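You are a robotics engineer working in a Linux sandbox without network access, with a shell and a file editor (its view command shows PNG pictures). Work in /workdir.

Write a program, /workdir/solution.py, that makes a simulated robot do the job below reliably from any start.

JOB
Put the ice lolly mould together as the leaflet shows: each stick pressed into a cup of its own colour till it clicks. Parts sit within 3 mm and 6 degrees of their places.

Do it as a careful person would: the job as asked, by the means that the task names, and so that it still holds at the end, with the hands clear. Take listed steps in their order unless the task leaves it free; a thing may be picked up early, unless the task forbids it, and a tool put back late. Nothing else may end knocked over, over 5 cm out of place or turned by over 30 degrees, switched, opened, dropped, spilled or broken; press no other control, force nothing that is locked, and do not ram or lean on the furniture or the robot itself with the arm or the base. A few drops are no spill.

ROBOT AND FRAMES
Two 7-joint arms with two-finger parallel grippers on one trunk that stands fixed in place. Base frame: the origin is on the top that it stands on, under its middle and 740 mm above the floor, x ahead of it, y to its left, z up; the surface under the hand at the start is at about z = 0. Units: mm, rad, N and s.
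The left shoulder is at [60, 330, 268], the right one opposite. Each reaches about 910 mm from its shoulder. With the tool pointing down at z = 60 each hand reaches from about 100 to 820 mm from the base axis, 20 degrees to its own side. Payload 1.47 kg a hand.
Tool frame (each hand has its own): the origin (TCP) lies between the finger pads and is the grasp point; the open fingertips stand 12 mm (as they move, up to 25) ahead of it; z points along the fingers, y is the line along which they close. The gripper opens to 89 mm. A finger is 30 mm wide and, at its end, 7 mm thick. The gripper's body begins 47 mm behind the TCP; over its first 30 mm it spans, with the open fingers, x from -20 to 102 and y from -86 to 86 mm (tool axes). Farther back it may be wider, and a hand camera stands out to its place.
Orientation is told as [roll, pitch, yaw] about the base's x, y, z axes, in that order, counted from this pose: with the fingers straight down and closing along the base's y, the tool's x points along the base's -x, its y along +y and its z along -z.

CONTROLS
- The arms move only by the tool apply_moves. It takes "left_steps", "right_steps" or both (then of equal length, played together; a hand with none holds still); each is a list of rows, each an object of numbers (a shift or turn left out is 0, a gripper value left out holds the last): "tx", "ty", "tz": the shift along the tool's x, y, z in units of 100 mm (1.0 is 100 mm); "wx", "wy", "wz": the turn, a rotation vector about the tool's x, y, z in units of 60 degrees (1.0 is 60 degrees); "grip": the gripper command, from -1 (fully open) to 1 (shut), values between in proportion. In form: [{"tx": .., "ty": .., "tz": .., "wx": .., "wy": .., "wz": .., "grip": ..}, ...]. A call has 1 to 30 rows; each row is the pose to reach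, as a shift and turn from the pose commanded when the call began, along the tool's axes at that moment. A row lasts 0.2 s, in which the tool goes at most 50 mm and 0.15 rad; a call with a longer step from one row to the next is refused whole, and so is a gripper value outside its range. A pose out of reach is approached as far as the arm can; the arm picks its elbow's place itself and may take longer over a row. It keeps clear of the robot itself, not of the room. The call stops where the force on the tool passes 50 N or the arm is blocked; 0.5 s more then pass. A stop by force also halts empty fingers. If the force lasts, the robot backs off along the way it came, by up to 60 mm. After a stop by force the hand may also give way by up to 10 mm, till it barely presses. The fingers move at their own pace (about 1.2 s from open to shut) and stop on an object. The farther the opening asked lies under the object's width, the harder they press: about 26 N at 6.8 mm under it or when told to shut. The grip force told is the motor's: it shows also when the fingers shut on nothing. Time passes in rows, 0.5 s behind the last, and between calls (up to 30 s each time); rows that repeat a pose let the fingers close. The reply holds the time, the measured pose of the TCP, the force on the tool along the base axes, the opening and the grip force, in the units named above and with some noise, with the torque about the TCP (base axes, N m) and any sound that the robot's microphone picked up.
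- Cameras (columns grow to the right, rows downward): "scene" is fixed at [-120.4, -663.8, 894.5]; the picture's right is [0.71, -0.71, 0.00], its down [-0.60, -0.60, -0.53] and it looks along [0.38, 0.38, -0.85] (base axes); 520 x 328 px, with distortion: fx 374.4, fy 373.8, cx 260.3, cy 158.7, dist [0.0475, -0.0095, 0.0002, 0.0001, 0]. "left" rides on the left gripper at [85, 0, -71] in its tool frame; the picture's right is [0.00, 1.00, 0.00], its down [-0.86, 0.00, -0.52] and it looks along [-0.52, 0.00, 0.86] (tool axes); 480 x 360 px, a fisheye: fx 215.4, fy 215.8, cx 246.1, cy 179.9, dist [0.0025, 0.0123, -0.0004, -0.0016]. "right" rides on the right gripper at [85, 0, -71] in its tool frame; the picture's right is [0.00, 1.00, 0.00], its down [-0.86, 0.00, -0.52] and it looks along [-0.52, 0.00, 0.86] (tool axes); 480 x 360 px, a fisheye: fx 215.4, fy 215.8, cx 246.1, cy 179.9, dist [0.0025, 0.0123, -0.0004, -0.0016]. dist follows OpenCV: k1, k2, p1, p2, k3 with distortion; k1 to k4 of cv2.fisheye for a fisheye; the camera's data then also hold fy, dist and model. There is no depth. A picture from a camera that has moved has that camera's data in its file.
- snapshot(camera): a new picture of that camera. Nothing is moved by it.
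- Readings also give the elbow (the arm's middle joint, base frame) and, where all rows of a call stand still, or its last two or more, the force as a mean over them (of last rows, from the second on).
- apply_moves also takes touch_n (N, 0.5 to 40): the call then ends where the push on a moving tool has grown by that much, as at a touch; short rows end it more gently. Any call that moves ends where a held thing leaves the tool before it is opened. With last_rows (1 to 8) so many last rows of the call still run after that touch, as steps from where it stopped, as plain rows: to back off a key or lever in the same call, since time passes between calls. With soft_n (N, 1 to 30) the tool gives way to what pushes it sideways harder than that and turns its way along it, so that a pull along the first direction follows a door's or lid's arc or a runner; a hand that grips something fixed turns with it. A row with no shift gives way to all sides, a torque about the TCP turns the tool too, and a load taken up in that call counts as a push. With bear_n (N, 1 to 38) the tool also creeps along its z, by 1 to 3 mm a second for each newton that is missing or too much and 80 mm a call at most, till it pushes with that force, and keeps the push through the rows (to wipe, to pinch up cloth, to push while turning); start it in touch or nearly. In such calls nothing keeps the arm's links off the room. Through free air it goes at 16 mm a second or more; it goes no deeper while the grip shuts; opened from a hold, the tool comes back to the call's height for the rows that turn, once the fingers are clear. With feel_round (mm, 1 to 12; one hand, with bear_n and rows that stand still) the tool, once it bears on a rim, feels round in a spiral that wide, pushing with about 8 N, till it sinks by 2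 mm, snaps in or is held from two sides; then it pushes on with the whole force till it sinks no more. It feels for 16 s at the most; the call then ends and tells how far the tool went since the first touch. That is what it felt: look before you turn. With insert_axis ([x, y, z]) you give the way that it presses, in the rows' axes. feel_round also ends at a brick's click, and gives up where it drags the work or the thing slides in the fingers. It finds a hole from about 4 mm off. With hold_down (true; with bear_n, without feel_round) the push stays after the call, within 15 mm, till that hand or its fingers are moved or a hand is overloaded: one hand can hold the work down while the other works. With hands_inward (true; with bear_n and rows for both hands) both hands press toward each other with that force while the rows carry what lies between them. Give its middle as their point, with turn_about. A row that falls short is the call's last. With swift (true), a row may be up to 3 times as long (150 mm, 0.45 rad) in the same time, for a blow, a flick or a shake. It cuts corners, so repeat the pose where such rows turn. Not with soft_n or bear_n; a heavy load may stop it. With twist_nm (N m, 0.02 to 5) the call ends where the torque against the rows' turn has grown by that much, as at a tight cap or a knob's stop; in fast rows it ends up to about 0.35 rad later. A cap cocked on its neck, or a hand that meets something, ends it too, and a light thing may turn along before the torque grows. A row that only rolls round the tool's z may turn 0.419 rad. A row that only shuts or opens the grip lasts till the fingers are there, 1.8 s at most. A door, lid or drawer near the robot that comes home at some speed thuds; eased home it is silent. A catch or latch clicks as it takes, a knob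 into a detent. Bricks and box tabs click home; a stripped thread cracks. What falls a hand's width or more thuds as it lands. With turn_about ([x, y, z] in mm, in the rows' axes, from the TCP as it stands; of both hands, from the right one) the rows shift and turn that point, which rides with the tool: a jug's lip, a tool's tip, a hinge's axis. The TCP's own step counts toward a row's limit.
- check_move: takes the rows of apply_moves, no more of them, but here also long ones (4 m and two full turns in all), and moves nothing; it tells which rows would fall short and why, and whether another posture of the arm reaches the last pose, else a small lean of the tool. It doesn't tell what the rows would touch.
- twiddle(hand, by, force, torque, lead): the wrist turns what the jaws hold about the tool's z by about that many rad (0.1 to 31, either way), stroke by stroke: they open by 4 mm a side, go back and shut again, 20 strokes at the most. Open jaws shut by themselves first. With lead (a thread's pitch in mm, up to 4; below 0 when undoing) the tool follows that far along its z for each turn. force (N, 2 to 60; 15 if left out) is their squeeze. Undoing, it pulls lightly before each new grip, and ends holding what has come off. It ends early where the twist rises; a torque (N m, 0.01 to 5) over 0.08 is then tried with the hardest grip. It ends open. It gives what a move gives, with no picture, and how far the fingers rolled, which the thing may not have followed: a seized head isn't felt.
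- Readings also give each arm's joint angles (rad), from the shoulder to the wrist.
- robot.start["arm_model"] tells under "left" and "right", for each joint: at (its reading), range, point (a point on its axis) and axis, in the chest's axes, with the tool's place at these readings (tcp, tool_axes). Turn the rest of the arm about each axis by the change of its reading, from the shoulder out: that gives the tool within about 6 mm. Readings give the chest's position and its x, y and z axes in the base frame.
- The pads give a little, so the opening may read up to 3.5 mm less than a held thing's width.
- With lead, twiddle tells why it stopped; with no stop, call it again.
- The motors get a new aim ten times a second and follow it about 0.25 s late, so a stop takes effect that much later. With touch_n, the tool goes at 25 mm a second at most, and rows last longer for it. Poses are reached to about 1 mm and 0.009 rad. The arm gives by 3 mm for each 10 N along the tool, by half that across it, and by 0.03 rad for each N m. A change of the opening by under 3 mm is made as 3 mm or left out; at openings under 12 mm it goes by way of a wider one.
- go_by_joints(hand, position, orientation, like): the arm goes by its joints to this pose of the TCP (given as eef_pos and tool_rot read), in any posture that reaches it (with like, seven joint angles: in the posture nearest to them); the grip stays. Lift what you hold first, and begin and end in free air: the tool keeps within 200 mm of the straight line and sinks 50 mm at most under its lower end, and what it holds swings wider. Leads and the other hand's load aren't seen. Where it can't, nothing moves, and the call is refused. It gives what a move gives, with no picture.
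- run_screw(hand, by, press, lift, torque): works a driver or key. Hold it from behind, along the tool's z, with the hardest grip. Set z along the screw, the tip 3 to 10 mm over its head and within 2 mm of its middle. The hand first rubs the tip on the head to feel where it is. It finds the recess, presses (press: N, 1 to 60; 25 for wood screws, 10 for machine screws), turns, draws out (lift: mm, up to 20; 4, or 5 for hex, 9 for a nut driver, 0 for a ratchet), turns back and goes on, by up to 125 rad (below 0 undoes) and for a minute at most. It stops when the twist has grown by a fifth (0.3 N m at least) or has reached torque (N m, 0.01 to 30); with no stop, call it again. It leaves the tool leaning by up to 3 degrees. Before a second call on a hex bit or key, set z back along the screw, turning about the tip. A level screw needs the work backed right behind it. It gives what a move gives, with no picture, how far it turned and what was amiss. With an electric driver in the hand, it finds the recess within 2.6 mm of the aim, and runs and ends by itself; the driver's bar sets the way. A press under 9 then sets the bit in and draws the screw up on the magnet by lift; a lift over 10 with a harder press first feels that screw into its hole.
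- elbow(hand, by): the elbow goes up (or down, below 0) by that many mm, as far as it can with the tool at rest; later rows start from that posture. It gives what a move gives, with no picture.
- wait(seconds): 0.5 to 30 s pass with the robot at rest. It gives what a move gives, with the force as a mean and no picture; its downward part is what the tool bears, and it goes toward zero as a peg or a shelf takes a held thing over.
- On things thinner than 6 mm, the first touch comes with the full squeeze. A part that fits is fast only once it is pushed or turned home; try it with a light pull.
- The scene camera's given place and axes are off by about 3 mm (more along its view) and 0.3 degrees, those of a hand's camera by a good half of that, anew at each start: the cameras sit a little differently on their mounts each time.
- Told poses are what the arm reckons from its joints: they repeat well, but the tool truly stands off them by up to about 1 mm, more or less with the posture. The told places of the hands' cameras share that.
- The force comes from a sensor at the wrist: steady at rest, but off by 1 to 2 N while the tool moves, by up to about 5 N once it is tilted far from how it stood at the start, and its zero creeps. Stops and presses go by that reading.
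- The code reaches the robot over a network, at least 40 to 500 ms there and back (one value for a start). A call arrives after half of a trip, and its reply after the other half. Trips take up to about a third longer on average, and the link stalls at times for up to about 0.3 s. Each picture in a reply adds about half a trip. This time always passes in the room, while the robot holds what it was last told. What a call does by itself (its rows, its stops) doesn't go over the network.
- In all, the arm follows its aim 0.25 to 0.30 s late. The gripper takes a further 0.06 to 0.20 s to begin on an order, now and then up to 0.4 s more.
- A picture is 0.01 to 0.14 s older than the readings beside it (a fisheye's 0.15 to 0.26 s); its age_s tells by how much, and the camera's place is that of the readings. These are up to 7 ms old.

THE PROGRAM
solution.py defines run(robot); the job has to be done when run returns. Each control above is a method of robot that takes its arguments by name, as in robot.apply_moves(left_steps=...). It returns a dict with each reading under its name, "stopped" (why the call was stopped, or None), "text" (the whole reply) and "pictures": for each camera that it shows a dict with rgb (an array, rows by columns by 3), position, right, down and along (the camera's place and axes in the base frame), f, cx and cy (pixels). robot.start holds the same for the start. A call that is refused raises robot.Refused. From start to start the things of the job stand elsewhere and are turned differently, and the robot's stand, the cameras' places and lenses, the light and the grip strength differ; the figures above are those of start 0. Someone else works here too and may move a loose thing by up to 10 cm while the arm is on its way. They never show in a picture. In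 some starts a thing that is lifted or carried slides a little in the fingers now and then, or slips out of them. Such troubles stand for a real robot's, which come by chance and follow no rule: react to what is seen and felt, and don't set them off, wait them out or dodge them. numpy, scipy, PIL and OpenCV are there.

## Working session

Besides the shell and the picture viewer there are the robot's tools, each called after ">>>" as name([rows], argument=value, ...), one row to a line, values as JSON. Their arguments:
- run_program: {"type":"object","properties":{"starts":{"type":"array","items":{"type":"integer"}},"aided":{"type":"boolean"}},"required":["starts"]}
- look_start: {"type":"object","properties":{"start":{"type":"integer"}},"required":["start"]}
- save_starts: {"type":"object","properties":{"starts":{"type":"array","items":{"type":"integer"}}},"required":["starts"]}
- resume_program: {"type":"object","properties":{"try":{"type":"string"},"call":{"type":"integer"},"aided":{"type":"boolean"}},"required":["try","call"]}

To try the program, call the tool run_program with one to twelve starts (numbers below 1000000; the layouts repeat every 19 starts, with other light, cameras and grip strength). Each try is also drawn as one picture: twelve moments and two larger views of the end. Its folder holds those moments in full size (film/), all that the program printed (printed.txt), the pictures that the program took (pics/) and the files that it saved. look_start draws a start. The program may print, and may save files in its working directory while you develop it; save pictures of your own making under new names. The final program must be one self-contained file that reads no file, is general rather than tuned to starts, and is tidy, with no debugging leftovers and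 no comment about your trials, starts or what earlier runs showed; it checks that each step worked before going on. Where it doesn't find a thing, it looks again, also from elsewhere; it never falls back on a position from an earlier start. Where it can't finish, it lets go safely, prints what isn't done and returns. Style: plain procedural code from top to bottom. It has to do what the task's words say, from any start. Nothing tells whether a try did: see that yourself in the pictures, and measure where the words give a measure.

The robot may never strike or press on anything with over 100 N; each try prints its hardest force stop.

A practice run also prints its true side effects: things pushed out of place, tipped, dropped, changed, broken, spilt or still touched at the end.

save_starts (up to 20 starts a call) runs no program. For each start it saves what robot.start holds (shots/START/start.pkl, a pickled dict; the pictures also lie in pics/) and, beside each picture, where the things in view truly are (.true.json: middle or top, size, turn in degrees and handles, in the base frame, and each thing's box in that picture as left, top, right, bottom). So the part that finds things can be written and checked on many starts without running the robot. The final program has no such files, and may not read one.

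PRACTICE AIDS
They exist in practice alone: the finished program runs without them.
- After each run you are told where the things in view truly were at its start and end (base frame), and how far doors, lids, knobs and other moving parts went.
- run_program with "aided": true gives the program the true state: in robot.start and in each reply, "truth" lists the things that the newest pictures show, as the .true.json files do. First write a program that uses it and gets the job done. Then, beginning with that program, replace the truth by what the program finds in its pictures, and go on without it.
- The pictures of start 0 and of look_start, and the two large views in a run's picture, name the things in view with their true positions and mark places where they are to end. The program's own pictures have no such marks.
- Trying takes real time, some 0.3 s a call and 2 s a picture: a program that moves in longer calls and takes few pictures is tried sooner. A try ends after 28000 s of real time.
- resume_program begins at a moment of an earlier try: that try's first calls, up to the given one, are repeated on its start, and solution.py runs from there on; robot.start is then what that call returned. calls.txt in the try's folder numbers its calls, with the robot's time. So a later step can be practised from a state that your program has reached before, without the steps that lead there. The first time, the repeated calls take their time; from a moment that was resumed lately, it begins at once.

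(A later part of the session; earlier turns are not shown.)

```bash
cd /workdir; awk '$1+0>600 && $1+0<760' runs/024_start78/log.txt | grep -v "check:\|go_by\|REFUSED" | cut -c1-200 | sed 's/\.0\b//g' | grep -v "travel ->" | head -50;  awk '$1+0>1360 && $1+0<1390' runs/024_start78/log.txt | grep -v "check:\|go_by\|REFUSED" | cut -c1-200 | sed 's/\.0\b//g'
```

```text
 622.1 c320     close_on -> True gap 41.9 off [0.5, 0.3, 0.9]
 624.8 c323     see_held -> right pu-cup[328, -131, 208] t168 y12 sup0.35 sc22 ERR[1.4, -6.2, 20.9] dt168 dy1 w41 z[0, 0.26, 0.97] tip[0, 2.1, 38.7] gap 41.9 P60 S26
 624.8 c323   hand_over w24 z[0, 0, -1] tip[0, 0, 58] S27
 659.4 c379   hand_over -> FAILED
 659.4 c379   hand_over w24 z[0, 0, -1] tip[0, 0, 58] S28
 686.6 c416     see_held -> right pu-cup[299, 48, 236] t102 y0 sup0.44 sc30 ERR[0.3, -22.2, 3.1] dt36 dy0 w41 z[0, 0.26, 0.97] tip[0, 2.1, 38.7] gap 41.9 P62 S29
 691.8 c420     close_on -> True gap 22.9 off [-0.4, 1.2, -0.6]
 695.5 c424     see_held -> left pu-cup[299, 46, 234] t102 y0 sup0.42 sc30 ERR[0.1, -21.6, 2.2] dt28 dy0 w24 z[-0, -0, -1] tip[-0.5, -2.1, 59.1] gap 22.3 P64 S30
 705.7 c430   see_held -> left pu-cup[352, -144, 116] t0 y8 sup0.21 sc11 ERR[-0.3, 2.1, -21.3] dt-179 dy0 w24 z[-0, -0, -1] tip[-0.5, -2.1, 59.1] gap 22.3 P65 S31
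 707 c432   stop: stopped in row 10 (left hand): the force on the tool changed by as muc  [([347.7, -146.2, 123], [0.5, 0.5, 0.1])]
 709.5 c432   off [-0.2, -0.1, 31.1] F [0.5, 0.5, 0.1]
 711.7 c435   stop: stopped in row 9 (left hand): the force on the tool changed by as much  [([347.7, -147.4, 123.1], [0.1, -0.1, -0.2])]
 714.1 c435   off [-0.4, -0, 31.3] F [0.1, -0.1, -0.2]
 716.5 c438   stop: stopped in row 10 (left hand): the force on the tool changed by as muc  [([347.9, -145.3, 122.4], [-0.1, 0, 0.5])]
 719 c438   off [0.2, -0.5, 30.4] F [-0.1, 0, 0.5]
 721 c441   stop: stopped in row 9 (left hand): the force on the tool changed by as much  [([350.6, -145.6, 124.4], [0.4, -0.1, 0.4])]
 723.3 c441   off [1.2, 0.3, 32.5] F [0.4, -0.1, 0.4]
 725.9 c444   stop: stopped in row 10 (left hand): the force on the tool changed by as muc  [([346.4, -146.5, 124], [0.6, 0.1, 0.2])]
 728.4 c444   off [0, -0.2, 32.1] F [0.6, 0.1, 0.2]
 729.6 c445   lower_cup -> stuck rack [291, -184.2] y-172.1 ERR[-1, -0.2] -0.1
 729.6 c445   seat_held -> STUCK
 729.6 c446   see_held -> left pu-cup[350, -143, 112] t4 y8 sup0.19 sc10 ERR[1.3, 2.6, -21.2] dt-172 dy-0 w24 z[-0, -0, -1] tip[-0.5, -2.1, 59.1] gap 22.3 P66 S32
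 731 c448   stop: stopped in row 10 (left hand): the force on the tool changed by as muc  [([349, -146.9, 122.9], [0.2, 0, 0.5])]
 733.5 c448   off [0.4, -0.1, 31] F [0.2, 0, 0.5]
 735.7 c451   stop: stopped in row 9 (left hand): the force on the tool changed by as much  [([348.1, -148.4, 122.7], [0.2, -0.2, -0.4])]
 738 c451   off [-0.7, -0.3, 30.9] F [0.2, -0.2, -0.4]
 740.2 c454   stop: stopped in row 10 (left hand): the force on the tool changed by as muc  [([349.1, -145.4, 122.2], [0.1, 0.1, 0.3])]
 742.8 c454   off [0.6, 0.1, 30.2] F [0.1, 0.1, 0.3]
 744.8 c457   stop: stopped in row 9 (left hand): the force on the tool changed by as much  [([350, -146, 124.2], [0.4, -0.2, 0])]
 747.2 c457   off [-0.1, 0.6, 32.3] F [0.4, -0.2, 0]
 750.3 c460   stop: stopped in row 9 (left hand): the force on the tool changed by as much  [([346.7, -147.6, 123.9], [-0.2, 0.1, 0.8])]
 752.7 c460   off [-0.4, -0.6, 32] F [-0.2, 0.1, 0.8]
 754 c461   lower_cup -> stuck rack [291.6, -184.7] y-172.3 ERR[-0.4, 0.3] -0.3
 754 c461   seat_held -> STUCK
 754 c461   put_down PUT DOWN
 754 c465     stop: stopped in row 21 (left hand): the held thing left the tool; the comma thud [([231.1, -30.9, 207.1], [0.2, -0.1, -0.4])]
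1366.5 c831   look_closely -> right [281, -542, 25] views 2 P136 loose 2 or-stick[281, -542, 25] t111 y153 sup0.81 sc1148 ERR[0, 0.4, -0.6] dt0 dy-0 S79
1366.5 c831   pick_up right cost 21.7 w9 z[-0, -1, 0] tip[6, 5, 48.5] spare 22 skew 17
1384.1 c837     close_on -> True gap 5.3 off [1.7, 2.2, -1.8]
1386.7 c840     see_held -> right or-stick[284, -543, 115] t109 y170 sup0.70 sc66 ERR[1.1, 1.2, 0.3] dt2 dy0 w9 z[0, -1, -0.02] tip[6.3, 8, 49.6] gap 3.1 P138 S80
1386.7 c840   put_down PUT DOWN
```

```bash
cd /workdir; cat mk.sh; wc -l src/*; cat src/a_head.py; cat src/c_motion.py
```

```text
#!/bin/bash
cd /workdir
if [ "$1" = final ]; then cat src/[a-d]_*.py > solution.py; else cat src/[a-d]_*.py dev/wrap.py > solution.py; fi
python -c "import ast;ast.parse(open('solution.py').read())" && wc -l solution.py
  162 src/a_head.py
  480 src/b_vision.py
  371 src/c_motion.py
  592 src/d_job.py
 1605 total
"""Puts the ice lolly mould together: cups into the rack as the leaflet shows, then the sticks into the cups.

The hand cameras find the leaflet, the rack, the stick stand and the parts by fitting their shapes to the pictures.
Each part is picked up, passed to the other hand if that seats it better, measured in the fingers and put in by feel.

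Lengths are in mm and angles in rad. A pose is a 4 x 4 matrix in the base frame.
"""
import cv2
import numpy as np
from scipy.spatial.transform import Rotation

COLOURS = ('orange', 'green', 'purple')
HANDS = ('left', 'right')
X, Y, Z = np.eye(3)
FULL_GAP = 88.9
WORK_AREA = ((20, 600), (-760, 400))
WHOLE_TOP = ((-100, 700), (-760, 620))
GLARE = 0.45  # the mark of a pixel that glare has left only a tint of its colour


class Dropped(Exception):
    """The part that was held has left the fingers."""


# ---------------------------------------------------------------- poses

def unit(v):
    return v / np.maximum(np.linalg.norm(v, axis=-1, keepdims=True), 1e-9)


def shift(x=0.0, y=0.0, z=0.0):
    pose = np.eye(4)
    pose[:3, 3] = x, y, z
    return pose


def turn(axis, angle=1.0):
    pose = np.eye(4)
    pose[:3, :3] = Rotation.from_rotvec(np.asarray(axis, float) * angle).as_matrix()
    return pose


def carry(pose, points):
    return np.asarray(points, float) @ pose[:3, :3].T + pose[:3, 3]


def inverse(pose):
    return np.linalg.inv(pose)


def angle_between(a, b):
    return float(np.arccos(np.clip((np.sum(a[:3, :3] * b[:3, :3]) - 1) / 2, -1, 1)))


def apart(a, b):
    """The level distance between points."""
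    return np.linalg.norm((a - b)[..., :2], axis=-1)


def ramp(value, low, high):
    return np.clip((value - low) / (high - low), 0, 1)


DOWN = turn(Y, np.pi)


# ---------------------------------------------------------------- shapes

def piece(radius, *levels):
    """Corners of a convex piece through rounded rectangles, each given as height, length and width."""
    corners = []
    for z, long, wide in levels:
        for quarter, (sx, sy) in enumerate(((1, 1), (-1, 1), (-1, -1), (1, -1))):
            for a in np.pi / 2 * (quarter + np.array([0, 0.5, 1])):
                corners.append((sx * (long / 2 - radius) + radius * np.cos(a),
                                sy * (wide / 2 - radius) + radius * np.sin(a), z))
    return np.array(corners + corners[-12:] * (3 - len(levels)))


def lattice(low, high, step):
    """Points on the faces of a box."""
    lines = [np.linspace(a, b, int(np.ceil((b - a) / step)) + 1) for a, b in zip(low, high)]
    points = np.stack(np.meshgrid(*lines), -1).reshape(-1, 3)
    return points[((points == low) | (points == high)).any(1)]


def rectangle(x, y, z, long, wide, corner, sign, step):
    """Points on the straight sides of a level rectangle, with the way out of the material at each."""
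    rows = []
    for side in (1, -1):
        for t in np.linspace(corner - long / 2, long / 2 - corner, int(long / step) + 1):
            rows.append((x + t, y + side * wide / 2, z, 0, side * sign, 0))
        for t in np.linspace(corner - wide / 2, wide / 2 - corner, int(wide / step) + 1):
            rows.append((x + side * long / 2, y + t, z, side * sign, 0, 0))
    return rows


# A part's origin is the middle of its lower end, x its long side, z up when it is in place.
PIECES = {
    'cup': np.array([piece(6, (0, 32, 16), (52, 42, 24)), piece(7, (52, 50, 32), (55, 50, 32)),
                     piece(6, (55, 42, 24), (75, 42, 24))]),
    'stick': np.array([piece(1, (0, 7, 2.5), (5, 11, 3), (44, 11, 3)), piece(5, (44, 32, 14), (50, 38, 20)),
                       piece(6, (50, 48, 30), (53, 48, 30)), piece(2.5, (53, 17, 8), (66, 24.5, 8), (85, 22, 6.5))]),
}
HEIGHT = {'cup': 75.0, 'stick': 85.0}
SEAT = {'cup': 8.0, 'stick': 33.0}
# The ways a part can rest: the axis it has fallen about, its tilt in degrees and the height of its middle.
RESTS = {
    'cup': ((X, 0, 42), (X, 82, 16), (Y, 81, 24), (X, 180, 38)),
    'stick': ((X, 0, 54), (X, 111, 22), (X, 74, 16), (Y, 68, 25), (Y, 113, 31)),
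}
HOLES = [(x, y) for y in (32, -32) for x in (-62, 0, 62)]
RACK_EDGES = np.array(rectangle(0, 0, 60, 200, 124, 4, 1, 5)
                      + [row for x, y in HOLES for row in rectangle(x, y, 60, 43, 25, 6, -1, 5)])
SLOTS = [(x, y) for y in (40, -40) for x in (-72, 0, 72)]
STAND_EDGES = np.array([row for y in (40, -40) for row in rectangle(0, y, 56, 200, 22, 2, 1, 5)]
                       + [row for x, y in SLOTS for row in rectangle(x, y, 56, 12, 5.5, 1, -1, 4)]
                       + rectangle(0, 0, 8, 220, 150, 12, 1, 8))
BOXES = {
    'rack': [((-100, -62, 0), (100, 62, 60))],
    'stand': [((-100, 29, 0), (100, 51, 56)), ((-100, -51, 0), (100, -29, 56)), ((-110, -75, 0), (110, 75, 8))],
    'leaflet': [((-210, 0, -4), (210, 306, 0))],
}
FIXTURE_SKIN = {name: np.vstack([lattice(low, high, step) for low, high in BOXES[name]])
                for name, step in (('rack', 6), ('stand', 5), ('leaflet', 12))}


def tip_reach(opening):
    """How far the fingertips stand ahead of the TCP."""
    return 55 * np.cos(np.arcsin((35.465 - (FULL_GAP - opening) / 2) / 55)) - 30.04


def gripper_boxes(inner, outer):
    """The gripper's half on the tool's +y side as boxes, with the room that a finger sweeps between two openings."""
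    tip = tip_reach(inner)
    finger = ((16, 0, 8, 7), (16, 8, 20, 10), (16, 20, 42, 13), (16, 42, 56, 25), (11, 56, 90, 52))
    boxes = [((-width, inner / 2, tip - far), (width, min(outer / 2 + thick, 86), tip - near))
             for width, near, far, thick in finger]
    return np.array(boxes + [((-24, -53, -90), (33, 53, -45)), ((-50, -50, -230), (50, 50, -90)),
                             ((33, -18, -125), (103, 18, -58))], float)


def skin(pieces):
    """Points on the sides of convex pieces."""
    rings = pieces.reshape(-1, 3, 12, 3)
    share = np.linspace(0, 1, 16)[:, None, None, None, None]
    rings = rings + share * (np.roll(rings, 1, 2) - rings)
    points = (rings[:, :, :2] + share[..., None] * (rings[:, :, 1:] - rings[:, :, :2])).reshape(-1, 3)
    return points[np.unique((points / (4, 3, 3)).round(), axis=0, return_index=True)[1]]


SKIN = {kind: np.vstack([skin(pieces), pieces.reshape(-1, 3)]) for kind, pieces in PIECES.items()}


def middle(part):
    return carry(part['pose'], Z * HEIGHT[part['kind']] / 2)


def corners_of(part):
    return carry(part['pose'], PIECES[part['kind']])


# ---------------------------------------------------------------- the arms

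def forward(arm, joints):
    """Tool places and axes, and the joints' points and axes, for rows of joint angles."""
    axes, place = np.tile(np.eye(3), (len(joints), 1, 1)), np.tile(arm['chest'], (len(joints), 1))
    points, hinges = [], []
    for i in range(7):
        hinge, point = unit(np.array(arm['axis'][i])), np.array(arm['point'][i])
        points.append(axes @ point + place)
        hinges.append(axes @ hinge)
        cross, angle = np.cross(np.eye(3), hinge), (joints[:, i] - arm['at'][i])[:, None, None]
        axes = axes @ (np.eye(3) + np.sin(angle) * cross + (1 - np.cos(angle)) * (cross @ cross))
        place = points[-1] - axes @ point
    return axes @ arm['tcp'] + place, axes @ np.array(arm['tool_axes']).T, np.stack(points, 1), np.stack(hinges, 1)


def postures(arm, goals):
    """Joint angles for each goal from several first guesses, and how awkward each is (infinite if it fails)."""
    guesses = [(0, 0, 0, 1.7, 0, 1.4, roll) for roll in (-2, 0, 2)]
    guesses += [(0, -0.2, 0, elbow, side * twist, bend, roll) for side in (1, -1) for roll in (-1.5, 1.5)
                for elbow, twist, bend in ((2.0, 1.2, 0.7), (2.8, 2.7, -0.5))]
    low, high = np.array(arm['range']).T
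    joints = np.tile(np.array(guesses, float), (len(goals), 1))
    goals = np.repeat(goals, len(guesses), 0)
    outward = goals[:, :3, 3] - arm['shoulder']
    joints[:, 0] = arm['axis'][0][2] * np.arctan2(outward[:, 1], outward[:, 0])
    for step in range(45):
        places, axes, points, hinges = forward(arm, joints)
        turns = Rotation.from_matrix(goals[:, :3, :3] @ axes.transpose(0, 2, 1)).as_rotvec()
        errors = np.c_[(goals[:, :3, 3] - places) / 300, turns][..., None]
        effect = np.concatenate([np.cross(hinges, places[:, None] - points) / 300, hinges], 2).transpose(0, 2, 1)
        ease = 0.25 * (np.exp((low - joints) / 0.2) - np.exp((joints - high) / 0.2))[..., None] * (step < 37)
        inner = effect @ effect.transpose(0, 2, 1) + 0.001 * np.eye(6)
        change = (ease + effect.transpose(0, 2, 1) @ np.linalg.solve(inner, errors - effect @ ease))[..., 0]
        change /= np.maximum(1, 2 * np.abs(change).max(1, keepdims=True))
        joints = np.clip(joints + change, low + 0.04, high - 0.04)
    costs = 3 * np.exp(-np.minimum(joints - low, high - joints) / 0.15).sum(1) + np.exp((0.75 - joints[:, 3]) / 0.15)
    costs += 1.5 * ramp(joints[:, 5], 0.6, 0) + 0.2 * joints[:, 2] ** 2 + 0.05 * joints[:, 4] ** 2
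    sound = (np.abs(errors).max((1, 2)) < 0.004) & (points[:, 3, 2] > 380) & (points[:, 5, 2] > 170)
    return joints.reshape(-1, len(guesses), 7), np.where(sound, costs, np.inf).reshape(-1, len(guesses))


def strain(job, hand, goals):
    """How awkward each goal is for an arm at best, with what it has met there before."""
    costs = np.full(len(goals), np.inf)
    own, others = (job['arms'][one]['shoulder'] for one in (hand, other(hand)))
    wrists, knuckles, cameras = (goals[:, :3] @ (x, 0, z, 1) for x, z in ((0, -150), (0, -246), (103, -90)))
    near = (np.linalg.norm(wrists - own, axis=1) < 790) & (apart(wrists, own) > 125) & (apart(wrists, others) > 185)
    if near.any():
        costs[near] = postures(job['arms'][hand], goals[near])[1].min(1)
    for pose, penalty in job['shunned'][hand]:
        alike = np.sum(goals[:, :3, :3] * pose[:3, :3], (1, 2)) > 1 + 2 * np.cos(0.35)
        costs += penalty * alike * (np.linalg.norm(goals[:, :3, 3] - pose[:3, 3], axis=1) < 25)
    if 'leaflet' in job['fixtures']:
        local, (low, high) = carry(inverse(job['fixtures']['leaflet']), knuckles), BOXES['leaflet'][0]
        costs += 12 * ramp(np.linalg.norm(local - local.clip(low, high), axis=1), 140, 110)
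    costs += 2 * ramp(apart(wrists, own), 165, 125) + 9 * ramp(apart(wrists, others), 235, 185)
    return costs + 12 * ramp(apart(cameras, own), 110, 80) + 12 * ramp(apart(cameras, others), 165, 130)


def other(hand):
    return HANDS[1 - HANDS.index(hand)]


def tool(job, hand):
    pose = shift(*job['reply'][hand + '_eef_pos'])
    pose[:3, :3] = Rotation.from_euler('xyz', job['reply'][hand + '_tool_rot']).as_matrix()
    return pose @ DOWN


def gap(job, hand):
    return job['reply'][hand + '_finger_gap']


def grip_value(opening):
    return float(np.clip(1 - 2 * opening / FULL_GAP, -1, 1))


def between(start, goal, step, angle, spin=0):
    """Poses from one to another in steps; spin adds whole turns about the vertical."""
    twist = Rotation.from_matrix(goal[:3, :3] @ start[:3, :3].T).as_rotvec()
    way = goal[:3, 3] - start[:3, 3]
    count = int(max(np.linalg.norm(way) / step, np.linalg.norm(twist + 2 * np.pi * spin * Z) / angle)) + 1
    poses = []
    for share in np.arange(1, count + 1) / count:
        pose = turn(Z, 2 * np.pi * spin * share) @ turn(twist, share) @ start
        pose[:3, 3] = start[:3, 3] + share * way
        poses.append(pose)
    return poses


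def rows_for(start, poses):
    """The rows of a call that lead from a pose through others."""
    rows, last = [], np.zeros(3)
    for pose in poses:
        pose = inverse(start) @ pose
        twist = Rotation.from_matrix(pose[:3, :3]).as_rotvec()
        last = min((twist, twist - 2 * np.pi * unit(twist)), key=lambda vector: np.linalg.norm(vector - last))
        values = np.r_[pose[:3, 3] / 100, last * 3 / np.pi].tolist()
        rows.append(dict(zip(('tx', 'ty', 'tz', 'wx', 'wy', 'wz'), values)))
    return rows


def in_reach(job, hand, waypoints):
    return 'every row is in reach' in job['robot'].check_move(**{hand + '_steps': rows_for(tool(job, hand), waypoints)})


def is_at(job, hand, goal):
    now = tool(job, hand)
    return np.linalg.norm(now[:3, 3] - goal[:3, 3]) < 6 and angle_between(now, goal) < 0.06


def act(job, control, **arguments):
    """Runs one of the robot's controls and notes the reply. Raises Dropped if the held part is gone after it."""
    job['reply'] = getattr(job['robot'], control)(**arguments)
    job['clicked'] |= 'snap' in str(job['reply'].get('heard'))
    stopped = job['reply']['stopped']
    if job['held'] and stopped and 'left the tool' in stopped:
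        job['reply'] = dict(job['robot'].wait(seconds=1), stopped=stopped)
    if job['held'] and gap(job, job['held']['hand']) < 1:
        job['held'] = None
        raise Dropped


def move(job, hand, waypoints, step=45, opening=None, **options):
    """Moves through waypoints in straight lines and tells whether the hand got there."""
    start = tool(job, hand)
    poses = [pose for a, b in zip([start] + waypoints, waypoints) for pose in between(a, b, step, 0.14)]
    for first in range(0, len(poses), 21):
        rows = rows_for(poses[first - 1] if first else start, poses[first:first + 21])
        if opening is not None:
            rows = [dict(row, grip=grip_value(opening)) for row in rows]
        act(job, 'apply_moves', **{hand + '_steps': rows}, **options)
        if job['reply']['stopped'] or not is_at(job, hand, poses[first + len(rows) - 1]):
            return False
    return True


def set_gap(job, hand, opening):
    act(job, 'apply_moves', **{hand + '_steps': [dict(grip=grip_value(opening))]})


def swing(job, hand, goal, like):
    """Goes to a goal by the joints, in a posture like the given one. Tells whether the hand got there."""
    try:
        act(job, 'go_by_joints', hand=hand, position=goal[:3, 3].tolist(), like=like.tolist(),
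            orientation=Rotation.from_matrix((goal @ DOWN)[:3, :3]).as_euler('xyz').tolist())
    except job['robot'].Refused:
        return False
    return is_at(job, hand, goal)


def raised(pose, height):
    return shift(z=max(0.0, height - pose[2, 3])) @ pose


def from_shoulders(job, pose):
    """The level ways from the two shoulders to a pose."""
    return [(pose[:3, 3] - arm['shoulder']) * (1, 1, 0) for arm in job['arms'].values()]


def outside(job, pose, radius):
    """A pose moved out till it is at least so far from the nearer shoulder."""
    way = min(from_shoulders(job, pose), key=np.linalg.norm)
    return shift(*unit(way) * max(0.0, radius - np.linalg.norm(way))) @ pose


def safe_height(job, hand, poses):
    """How high the TCP must be for the hand and its load to pass over all things, turned as in any of the poses."""
    top = max([100] + [corners_of(part)[..., 2].max() for part in job['loose'] + seated(job)])
    points = np.vstack([lattice(low, high, 200) * (1, side, 1)
                        for low, high in gripper_boxes(0, FULL_GAP) for side in (1, -1)])
    lowest = [(points @ pose[2, :3]).min() - 45 for pose in poses]
    if job['held'] and job['held']['hand'] == hand:
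        points = carry(inverse(job['held']['grasp']['pose']), SKIN[job['held']['part']['kind']])
        lowest += [(points @ pose[2, :3]).min() - 22 for pose in poses]
    return top - min(lowest)


def go_over(job, hand, goal, then=(), opening=None):
    """Goes up, over the things and down to a goal, in a posture from which the poses in 'then' can be reached too."""
    start, then = tool(job, hand), list(then)
    yaw = Rotation.from_matrix(goal[:3, :3] @ start[:3, :3].T).as_rotvec()[2]
    room = min(230, *np.linalg.norm(from_shoulders(job, start) + from_shoulders(job, goal), axis=1))
    for spin, radius in ((0, room), (0, 290), (-np.sign(yaw), room), (-np.sign(yaw), 290)):
        height = safe_height(job, hand, between(start, goal, 88, 0.41, spin))
        up, over = raised(start, height), raised(goal, height)
        across = [outside(job, pose, radius) for pose in [up] + between(up, over, 88, 0.41, spin)]
        way = [start, up] + across + [over, goal]
        way = [pose for last, pose in zip(way, way[1:]) if not np.allclose(last, pose, atol=0.001)] or [goal]
        if in_reach(job, hand, way + then):
            return move(job, hand, way, opening=opening)
    joints, costs = postures(job['arms'][hand], np.array(([goal] + then)[-1:]))
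    likes = []
    for like in joints[0][np.argsort(costs[0])[:np.isfinite(costs).sum()]]:
        if all(np.abs(like - one).max() > 1 for one in likes):
            likes.append(like)
    for like in likes[:3]:
        up, over = (raised(pose, safe_height(job, hand, [pose])) for pose in (tool(job, hand), goal))
        move(job, hand, [up, outside(job, up, 290), raised(outside(job, up, 290), 280)], opening=opening)
        way = [outside(job, over, 290), over, goal]
        if swing(job, hand, raised(way[0], 280), like) and in_reach(job, hand, way + then):
            return move(job, hand, way, opening=opening)
    return False


def park(job, hand):
    """Takes a hand out of the other's way, with its elbow up and back."""
    now = tool(job, hand)
    place = np.array([250, 470, 280] if hand == 'left' else [410, -640, 290])
    if np.linalg.norm(now[:3, 3] - place) < 30:
        return
    goals = np.array([shift(*place) @ turn(Z, yaw) @ DOWN for yaw in np.radians(np.arange(0, 360, 30))])
    joints, costs = postures(job['arms'][hand], goals)
    for i in np.argsort(costs.min(1) + [0.3 * angle_between(now, goal) for goal in goals])[:3]:
        if go_over(job, hand, goals[i]):
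            like = joints[i, costs[i].argmin()]
            if np.abs(like - job['reply'][hand + '_joint angles'])[1:6].max() > 0.8:
                swing(job, hand, goals[i], like)
            return


def travel(job, hand, goal, then=(), opening=None):
    """Goes to a goal. A twisted shoulder that is in the way is set right by way of the parking place."""
    if go_over(job, hand, goal, then, opening):
        return True
    if abs(job['reply'][hand + '_joint angles'][2]) < 1:
        return False
    park(job, hand)
    return go_over(job, hand, goal, then, opening)


# ---------------------------------------------------------------- room for the gripper

def obstacles(job, centre, leave_out=None):
    """Points on all that a gripper must not meet round a place: dense nearby and sparse farther off."""
    clouds = [carry(pose, FIXTURE_SKIN[name]) for name, pose in job['fixtures'].items()]
    clouds += [carry(part['pose'], SKIN[part['kind']]) for part in job['loose'] + seated(job) if part is not leave_out]
    clouds += [job['trunk'], job['clutter']]
    points = np.vstack(clouds)
    distance = apart(points, centre)
    return points[(distance < 75) | ((distance < 300) & (np.arange(len(points)) % 5 == 0))]


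def point_room(pose, boxes, points):
    """The least distance of points from the gripper."""
    local = carry(inverse(pose), points).T
    local[1] = np.abs(local[1])
    local = local[:, (local[1] < 120) & (np.abs(local[0] - 25) < 110) & (local[2] < 60)]
    return np.maximum(boxes[:, 0, :, None] - local, local - boxes[:, 1, :, None]).max(1).min(initial=30.0)


def clearance(pose, boxes, points):
    """The least distance of points, and of the table, from the gripper."""
    rise = np.array([pose[2, 0], -abs(pose[2, 1]), pose[2, 2]])
    return min(point_room(pose, boxes, points), pose[2, 3] + (boxes * rise).min(1).sum(1).min())


# The ways to hold a part: closing axis, the place pinched, its width, how far the fingertips pass it, and a cost.
HOLDS = {
    'cup': ((Y, (0, 0, 65), 24, (7, 4, 0), 0.0), (X, (0, 0, 65), 42, (7, 4, 0), 1.0),
            (X, (0, 0, 31), 41, (8, 5), 0.5), (Y, (0, 0, 31), 23, (10, 5), 0.5)),
    'stick': ((Y, (0, 0, 72), 8, (15, 10, 4), 0.0), (X, (0, 0, 72), 24.5, (10, 4), 2.0),
              (X, (0, 0, 21), 11, (9, 5), 0.7), (Y, (0, 0, 21), 3, (10, 5), 1.0),
              (X, (0, 0, 51.5), 48, (9, 4), 0.3), (Y, (0, 0, 51.5), 30, (12, 5), 0.3),
              (Z, (0, 7, 48.5), 9, (2,), 1.5), (Z, (0, -7, 48.5), 9, (2,), 1.5),
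              (Z, (16, 0, 48.5), 9, (3,), 1.5), (Z, (-16, 0, 48.5), 9, (3,), 1.5)),
}


# Variants of a grasp, from plain to fine: a skew about the vertical, a tilt about the closing axis and a step aside.
TWEAKS = (
    [(0, 0, 0)],
    [(skew, 0, 0) for skew in (-0.45, -0.3, -0.15, 0.15, 0.3, 0.45)],
    [(skew, tilt, aside) for skew in (-0.2, 0, 0.2) for tilt, aside in ((0.13, 0), (0, 3), (0.13, 3))],
)


def list_grasps(kind):
    """All grasps in which the fingers meet a part only where meant, as poses of the tool in the part's frame."""
    grasps = []
    for closing, place, width, depths, cost in HOLDS[kind]:
        for angle in range(0, 360, 15):
            ahead = turn(closing, np.radians(angle))[:3, :3] @ (Y if closing is Z else Z)
            if closing is Z and ahead @ unit(np.array(place) * (1, 1, 0)) > -0.99:
                continue
            for depth in depths:
                for aside in (0, 6, -6):
                    pose = shift(*place)
                    pose[:3, :3] = np.array([np.cross(closing, ahead), closing, ahead]).T
                    pose = pose @ shift(aside, 0, depth - tip_reach(width))
                    for twin in (pose, pose @ turn(Z, np.pi)):
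                        fingers = gripper_boxes(width + 1.5, width + 24)
                        if point_room(twin, fingers, SKIN[kind]) > 0.4:
                            grasps.append(dict(pose=twin, width=width,
                                               cost=cost + 0.4 * depths.index(depth) + 0.6 * (aside != 0)))
    return grasps


def room_for(grasp, part_pose, spare, points):
    """The gripper's clearance in a grasp when it opens by so much more than the part's width."""
    boxes = gripper_boxes(grasp['width'], grasp['width'] + spare)
    boxes[:, 0, 1] = -90
    return clearance(part_pose @ grasp['pose'], boxes, points)


def crowding(room, least=1):
    return np.inf if room < least else 3 * np.exp(-room / 3)


def seat_pose(job, kind, hole):
    return job['fixtures']['rack'] @ shift(*HOLES[hole], SEAT[kind])


def seated(job):
    return [dict(kind=kind, colour=job['plan'][hole], pose=seat_pose(job, kind, hole)) for kind, hole in job['done']]


def free_grasps(job, part, tweaks):
    """The grasps for which there is room round a loose part. A skewed one turns the part as the fingers shut."""
    points = obstacles(job, middle(part), part)
    free = []
    for index, plain in enumerate(job['grasps'][part['kind']]):
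        lean = np.arccos(np.clip(-part['pose'][2] @ plain['pose'][:, 2], -1, 1))
        for skew, tilt, aside in tweaks if lean < 0.85 else ():
            reach = tip_reach(plain['width'])
            grasp = dict(plain, pose=plain['pose'] @ shift(aside, 0, reach) @ turn(Y, tilt) @ shift(z=-reach))
            tip = shift(*carry(grasp['pose'], reach * Z))
            aim = dict(grasp, pose=tip @ turn(part['pose'][2, :3], skew) @ inverse(tip) @ grasp['pose'])
            options = []
            for spare, extra in ((22, 0), (14, 0.5), (9, 1.5)):
                room = room_for(aim, part['pose'], spare, points)
                cost = crowding(room, job['least_room']) + extra
                if (skew or tilt or aside) and np.isfinite(cost):
                    fingers = gripper_boxes(grasp['width'] + spare, grasp['width'] + spare)
                    cost = max(cost, crowding(point_room(aim['pose'], fingers, SKIN[part['kind']])) + extra)
                options.append((cost, spare))
            cost, spare = min(options)
            cost += grasp['cost'] + 2 * lean + 5 * abs(skew) + 0.3 * aside
            if np.isfinite(cost):
                free.append(dict(cost=cost, index=index, grasp=grasp, aim=aim['pose'], spare=spare, part=part))
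    return sorted(free, key=lambda way: way['cost'])


def ways_to_seat(job, hand, grasps, kind, hole):
    """For each grasp, the cost of seating the part so, and the half turn about its axis that goes with it."""
    seat = seat_pose(job, kind, hole)
    points = obstacles(job, seat[:3, 3])
    costs = np.full((len(grasps), 2), np.inf)
    flips = (np.eye(4), turn(Z, np.pi))
    for i, grasp in enumerate(grasps):
        lean = np.arccos(np.clip(-grasp['pose'][2, 2], -1, 1))
        if lean < 0.7:
            costs[i] = [crowding(room_for(grasp, seat @ flip, 12, points)) for flip in flips]
            costs[i] += 3 * lean + 25 * max(0, lean - 0.2)
    places = np.argwhere(np.isfinite(costs))
    if len(places):
        goals = np.array([seat @ flips[j] @ grasps[i]['pose'] for i, j in places])
        costs[np.isfinite(costs)] += np.maximum(strain(job, hand, goals), strain(job, hand, shift(z=130) @ goals))
    return costs, flips


def fit_together(giver, takers):
    """The clearance between two grippers that hold the same part, for each of the second one's grasps."""
    points = np.vstack([lattice(low, high, 6 if i < 4 else 16)
                        for i, (low, high) in enumerate(gripper_boxes(giver['width'], giver['width'] + 12))])
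    points = carry(giver['pose'], np.vstack([points, points * (1, -1, 1)]))
    return np.array([point_room(grasp['pose'], gripper_boxes(grasp['width'], grasp['width'] + 18), points)
                     for grasp in takers])
```

```bash
cd /workdir; sed -n 1,330p src/d_job.py
```

```text
# ---------------------------------------------------------------- looking

def snap(job, hand):
    picture = job['robot'].snapshot(camera=hand)['pictures'][hand]
    return make_view(picture, tool(job, hand), gap(job, hand), job['mounts'][hand])


def look_from(job, hand, eye, target=None, yaw=None):
    """A view with the fingers down and the camera at a place, or None where the arm can't get there."""
    wish = tool(job, hand) if yaw is None else turn(Z, yaw) @ DOWN
    goals = np.array([shift(*eye) @ turn(Z, a) @ DOWN @ shift(-85, 0, 71) for a in np.radians(np.arange(0, 360, 15))])
    points, boxes = obstacles(job, np.array(eye)), gripper_boxes(0, FULL_GAP)
    costs = strain(job, hand, goals) + [(0.4 if yaw is None else 3) * angle_between(wish, goal) for goal in goals]
    costs += [np.inf if clearance(goal, boxes, points) < 25 else 0 for goal in goals]
    if target is not None:
        costs += 5 * ramp(goals[:, :3, 0] @ unit(target - eye), -0.03, 0.17)
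    for i in np.argsort(costs)[:3]:
        if np.isfinite(costs[i]) and travel(job, hand, goals[i], opening=None if job['held'] else FULL_GAP):
            return snap(job, hand)
    return None


def hand_for(point):
    return 'left' if point[1] > -40 else 'right'


def look_round(job, hand, eyes, target=None, yaw=None):
    park(job, other(hand))
    views = [look_from(job, hand, eye, target, yaw) for eye in eyes]
    return [view for view in views if view]


def area_round(point, reach):
    return (point[0] - reach, point[0] + reach), (point[1] - reach, point[1] + reach)


def follow_fixture(job, name, views, needed=0.3):
    """Keeps the rack's or the stand's pose up to date. Tells whether the views show it."""
    edges, old = RACK_EDGES if name == 'rack' else STAND_EDGES, job['fixtures'].get(name)
    if old is None:
        pose, support = find_fixture(edges, views, area_round(np.mean([view['eye'] for view in views], 0), 330))
    else:
        riders = [dict(part, pose=inverse(old) @ part['pose']) for part in seated(job) if name == 'rack']
        pose, support = fit_fixture(old, edges, views, (4, 3, 2, 2), riders)
        if support < 0.72:
            heading = np.arctan2(old[1, 0], old[0, 0])
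            found, better = find_fixture(edges, views, area_round(old[:2, 3], 130), heading, riders)
            if better > support + 0.1:
                pose, support = found, better
    if support > needed:
        job['fixtures'][name] = pose
    return support > needed


def look_at_rack(job, hand, height):
    """Looks at the rack from over both its ends. Gives the views if they show it."""
    rack = job['fixtures']['rack']
    views = look_round(job, hand, [carry(rack, (side * 60, 0, height)) for side in (1, -1)], rack[:3, 3])
    return views if views and follow_fixture(job, 'rack', views) else []


def check_seats(job, views):
    """Strikes a hole's parts off the list of those done where the views show the hole without their colour."""
    rack = job['fixtures']['rack']
    gone = [hole for kind, hole in job['done'] if views and kind == 'cup'
            and match_seat(job['plan'][hole], carry(rack, (*HOLES[hole], 0)), views, rack)['score'] < -650]
    job['done'] = [(kind, hole) for kind, hole in job['done'] if hole not in gone]


def near_views(views, point, reach):
    return [view for view in views if apart(view['eye'], point) < reach]


def calibrate(job, hand):
    """Finds how a hand's camera sits from views of the rack with the hand turned different ways."""
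    centre, views = job['fixtures']['rack'][:3, 3], []
    bearing = np.arctan2(*(centre - job['arms'][hand]['shoulder'])[1::-1]) / 2
    for yaw in bearing + np.array([-1.4, 0, 1.4]):
        views += look_round(job, hand, [centre + (-45 * np.cos(yaw), -45 * np.sin(yaw), 250)], yaw=yaw)
    fits = [fit_fixture(job['fixtures']['rack'], RACK_EDGES, [view], (5, 3, 2))[1] for view in views]
    if len(views) < 2 or min(fits) < 0.3:
        return None
    mount, job['fixtures']['rack'] = fit_mount(job['fixtures']['rack'], views)
    job['mounts'][hand] = job['mounts'][hand] @ mount
    return mount


def survey(job):
    """Looks over the whole work area, from other places in each round, and lists what is there."""
    x, y, z = ((0, 0, 0), (70, 60, 20), (-30, -60, 60), (110, -20, 60))[job['surveys'] % 4]
    job['surveys'] += 1
    eyes = dict(left=((185, 130), (145, -10), (225, -150)), right=((205, -300), (225, -450), (145, -580)))
    views = {hand: look_round(job, hand, [(a + x, b + y, 330 + z) for a, b in eyes[hand]], yaw=0.0) for hand in HANDS}
    every = views['left'] + views['right']
    if not every:
        return
    if 'leaflet' not in job['fixtures']:
        pose, plan, score = read_leaflet(every)
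        if score > 0.3:
            job['fixtures']['leaflet'], job['printed'] = pose, plan
    job['clutter'] = find_clutter(every, WORK_AREA)
    if not follow_fixture(job, 'rack', every):
        return
    for hand in ('right', 'left'):
        mount = None if hand in job['calibrated'] else calibrate(job, hand)
        if mount is not None:
            job['calibrated'].add(hand)
            views[hand] = [remount(view, mount) for view in views[hand]]
    every = views['left'] + views['right']
    follow_fixture(job, 'stand', views['right'] or every)
    if job['plan'] is None and job['printed']:
        rack = job['fixtures']['rack']
        job['fixtures']['rack'] = rack if rack[0, 1] > 0 else rack @ turn(Z, np.pi)
        job['plan'] = job['printed']
    check_seats(job, every)
    job['loose'] = []
    for area in (WORK_AREA, WHOLE_TOP)[:job['surveys']]:
        if len(job['loose'] + job['done']) < 2 * len(HOLES):
            found, job['unsure'] = find_parts(every, job['fixtures'], seated(job) + job['loose'], area)
            job['loose'] += found
    sort_out(job)


def seat_error(job, part, hole):
    """How far a part is from a seat: sideways, upward, and in angle."""
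    off = inverse(seat_pose(job, part['kind'], hole)) @ part['pose']
    angle = min(angle_between(off, flip) for flip in (np.eye(4), turn(Z, np.pi)))
    return np.linalg.norm(carry(off, 55 * Z)[:2]), off[2, 3], angle


def sort_out(job):
    """Counts a loose cup that sits in its hole as done, and leaves a stick in its cup to be pressed home."""
    for hole, colour in enumerate(job['plan'] or ()):
        for part in job['loose']:
            aside, up, angle = seat_error(job, part, hole)
            if part['colour'] != colour or (('cup', hole) in job['done']) == (part['kind'] == 'cup'):
                continue
            if part['kind'] == 'cup' and aside < 4 and abs(up) < 6 and angle < 0.14:
                job['done'].append(('cup', hole))
            elif part['kind'] == 'cup' or aside > 7 or up > 25 or angle > 0.3:
                continue
            job['loose'] = [one for one in job['loose'] if one is not part]


def renew(job, views, point):
    """Renews all that is known round a point. Tells whether the views make plain what is there."""
    for name in ('rack', 'stand'):
        if name in job['fixtures'] and near_views(views, job['fixtures'][name][:3, 3], 170):
            follow_fixture(job, name, views)
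    kept = []
    for part in job['loose']:
        distance = apart(middle(part), point)
        if distance > 150:
            kept.append(part)
        elif distance > 30:
            again = judge_part(fit_part(part, views, job['fixtures'], (3, 2), (3,) * 6), views, job['fixtures'])
            if again['score'] > -150:
                kept.append(part if again['support'] < part['support'] else again)
    found, unsure = find_parts(views, job['fixtures'], seated(job) + kept, area_round(point, 140))
    job['loose'] = kept + found
    job['unsure'] = [(colour, spot) for colour, spot in job['unsure'] if apart(spot, point) > 50]
    sort_out(job)
    return any(apart(middle(part), point) < 35 for part in found) or all(apart(spot, point) > 35 for _, spot in unsure)


def look_closely(job, hand, point):
    """Looks at a spot from two sides, and from others if that leaves it unclear. Gives the last views."""
    along = job['fixtures']['stand'][:3, 0] if 'stand' in job['fixtures'] else Y
    along = along if along @ (tool(job, hand)[:3, 3] - point) > 0 else -along
    toward = unit((job['arms'][hand]['shoulder'] - point) * (1, 1, 0))
    for angle, reach in ((0, 60), (1.6, 55), (0.8, 90)):
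        aside = carry(turn(Z, angle), reach * along)
        views = look_round(job, hand, [np.r_[point[:2], 250] + side * aside for side in (1, -1)], point)
        if len(views) < 2:
            views += look_round(job, hand, [np.r_[point[:2], 290] + side * 70 * toward for side in (1, -1)], point)
        if not views or renew(job, views, point):
            break
    return views


def see_held(job, views, fresh=False):
    """Measures how the part sits in the fingers: it may have slid down, and in a fresh grasp it may have swung."""
    held = job['held']
    now, grasp = tool(job, held['hand']), held['grasp']
    views = without(views, [part for part in job['loose'] + seated(job) if part['colour'] == held['part']['colour']])
    known, pinch = now @ inverse(grasp['pose']), now @ shift(z=15)
    closing, level = np.abs(grasp['pose'][:3, 1]), 1 - known[2, :3] ** 2
    firm = np.r_[0.2 + (5 if fresh else 10) * level + 5 * closing, np.full(3, 10 if fresh else 30)] / len(views)
    slid = [shift(z=-slide) @ known for slide in (0, 7, 14)]
    swung = [pinch @ turn(axis, angle) @ inverse(pinch) @ known
             for axis in (X, Y, Z) for angle in (-0.45, -0.2, 0.2, 0.45)]
    fits = []
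    for poses, stiffness, bonus in ((slid, firm, 1.3), (swung, np.r_[0.3 + 3 * closing, 0.1, 0.1, 0.1], 1.6)):
        if not fits or (fresh and fits[0]['support'] < 0.55):
            for pose in poses:
                fit = fit_part(dict(held['part'], pose=pose), views, {}, (6, 4, 3, 2), stiffness)
                fits.append(judge_part(fit, views, {}))
            fits = [max(fits, key=lambda fit: fit['edges'] * fit['support'] * (bonus if fit is fits[0] else 1))]
    if fits[0]['support'] > 0.45 and fits[0]['edges'] > 10:
        held['grasp'] = dict(grasp, pose=inverse(fits[0]['pose']) @ now)


# ---------------------------------------------------------------- choosing

def seat_costs(job, kind, hole):
    """For each hand and each grasp, the cost of seating a part so."""
    return {hand: ways_to_seat(job, hand, job['grasps'][kind], kind, hole)[0].min(1) for hand in HANDS}


def ways_on(job, kind, grasp, taker_costs):
    """The cheapest grasps with which the other hand can take a part over, each with its cost."""
    grasps = job['grasps'][kind]
    costs = taker_costs + [one['cost'] for one in grasps]
    order = np.argsort(costs)[:min(40, np.isfinite(costs).sum())]
    room = fit_together(grasp, [grasps[i] for i in order])
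    ways = [(costs[i] + crowding(space - 1), grasps[i]) for i, space in zip(order, room) if space > 2]
    return sorted(ways, key=lambda way: way[0])


def ways_to_pick(job, part, seats, tweaks):
    """Ways to pick a part up that lead on to its seat, each with its cost."""
    free = free_grasps(job, part, tweaks)[:90]
    ways = []
    for hand in HANDS if free else ():
        costs = [way['cost'] for way in free] + strain(job, hand, np.array([part['pose'] @ way['aim'] for way in free]))
        for rank, i in enumerate(np.argsort(costs)[:np.isfinite(costs).sum()]):
            onward = seats[hand][free[i]['index']]
            if onward > 6 and rank < 14:
                passes = ways_on(job, part['kind'], free[i]['grasp'], seats[other(hand)])
                onward = min(onward, 6 + passes[0][0] if passes else np.inf, 14 + seats[hand].min())
            if np.isfinite(onward):
                ways.append(dict(free[i], cost=costs[i] + onward, hand=hand))
    return ways


def best_way(job, parts, seats):
    """The cheapest way to pick one of some parts up, or None. Finer variants are tried while all ways are awkward."""
    ways = []
    for tweaks in TWEAKS:
        if all(way['cost'] > 20 for way in ways):
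            ways += [way for part in parts for way in ways_to_pick(job, part, seats, tweaks)]
    return min(ways, key=lambda way: way['cost'], default=None)


def ways_to_meet(job, takers):
    """Poses in the air at which the held part can change hands, cheapest first."""
    giver, grasp = job['held']['hand'], job['held']['grasp']
    across = -Y if giver == 'left' else Y
    things = [middle(part) for part in job['loose']] + [job['fixtures']['rack'][:3, 3]]
    ways = []
    for cost, taken in takers:
        a, b = grasp['pose'], taken['pose']
        side = unit(a[:3, 2] - b[:3, 2])
        down = unit(np.cross(side, np.cross(a[:3, 2] + b[:3, 2] - 0.01 * a[:3, 0], side)))
        level = np.eye(4)
        level[:3, :3] = np.array([-Z, across, np.cross(-Z, across)]).T @ np.array([down, side, np.cross(down, side)])
        level = level @ shift(*(a[:3, 3] + b[:3, 3]) / -2)
        for place in ((220, 20, 235), (300, 60, 235), (240, -80, 235)):
            beneath = 2 * ramp(min(apart(thing, place) for thing in things), 160, 40)
            for yaw in (-0.6, 0, 0.6):
                for roll in (-0.35, 0, 0.35):
                    ways.append(dict(cost=cost + beneath + 0.3 * abs(yaw) + abs(roll), grasp=taken,
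                                     pose=shift(*place) @ turn(Z, yaw) @ turn(X, roll) @ level))
    giving = strain(job, giver, np.array([way['pose'] @ grasp['pose'] for way in ways]))
    taking = strain(job, other(giver), np.array([way['pose'] @ way['grasp']['pose'] for way in ways]))
    ways = [dict(way, cost=way['cost'] + extra) for way, extra in zip(ways, giving + taking) if np.isfinite(extra)]
    ways.sort(key=lambda way: way['cost'])
    return [way for way in ways[:12] if min(room_for(one, way['pose'], 30, obstacles(job, way['pose'][:3, 3]))
                                            for one in (grasp, way['grasp'])) > 20]


# ---------------------------------------------------------------- handling

def close_on(job, hand, goal, grasp, spare):
    """Feels its way to a grasp and shuts the fingers. Backs out and tells so if that fails."""
    back = goal @ shift(z=-70)
    move(job, hand, [goal @ shift(z=-45)])
    move(job, hand, [goal], step=5, touch_n=5)
    short = (inverse(tool(job, hand)) @ goal)[2, 3]
    if job['reply']['stopped'] and short < 5:
        move(job, hand, [tool(job, hand) @ shift(z=-0.7)])
    if short < 5:
        set_gap(job, hand, 0)
        if grasp['width'] - 7.5 < gap(job, hand) < grasp['width'] + 5:
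            return True
        set_gap(job, hand, grasp['width'] + spare)
    move(job, hand, [back], step=20)
    return False


def pick_up(job, way, views):
    """Takes a loose part and lifts it. Gives what came of it."""
    hand, part, grasp = way['hand'], way['part'], way['grasp']
    park(job, other(hand))
    goal = part['pose'] @ way['aim']
    if not travel(job, hand, goal @ shift(z=-75), [goal, shift(z=90) @ goal], grasp['width'] + way['spare']):
        job['shunned'][hand].append((goal, 30))
        return 'out of reach'
    if abs(gap(job, hand) - grasp['width'] - way['spare']) > 3.5:
        set_gap(job, hand, grasp['width'] + way['spare'])
    view = snap(job, hand)
    seen = fit_part(part, views + [view, view], job['fixtures'], (5, 4, 3, 2))
    if judge_part(seen, [view], job['fixtures'])['support'] < 0.3:
        job['shunned'][hand].append((goal, 1))
        return 'moved'
    if not close_on(job, hand, seen['pose'] @ way['aim'], grasp, way['spare']):
        job['shunned'][hand].append((goal, 2))
        return 'missed'
    job['loose'] = [one for one in job['loose'] if one is not part]
    start = tool(job, hand)
    job['held'] = dict(hand=hand, part=part, grasp=grasp)
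    move(job, hand, [shift(z=55) @ start], step=12)
    move(job, hand, [raised(tool(job, hand), start[2, 3] + 90)], step=30)
    see_held(job, [snap(job, hand)], fresh=True)
    return 'held'


def hand_over(job, takers):
    """Passes the held part to the other hand in the air. Tells whether that worked."""
    held = job['held']
    giver, taker = held['hand'], other(held['hand'])
    for way in ways_to_meet(job, takers)[:4]:
        grasp = way['grasp']
        park(job, taker)
        given, goal = way['pose'] @ held['grasp']['pose'], way['pose'] @ grasp['pose']
        if not travel(job, giver, given, [given @ shift(z=-90)]):
            job['shunned'][giver].append((given, 3))
            continue
        if not travel(job, taker, goal @ shift(z=-150), [goal], grasp['width'] + 22):
            job['shunned'][taker].append((goal, 3))
```

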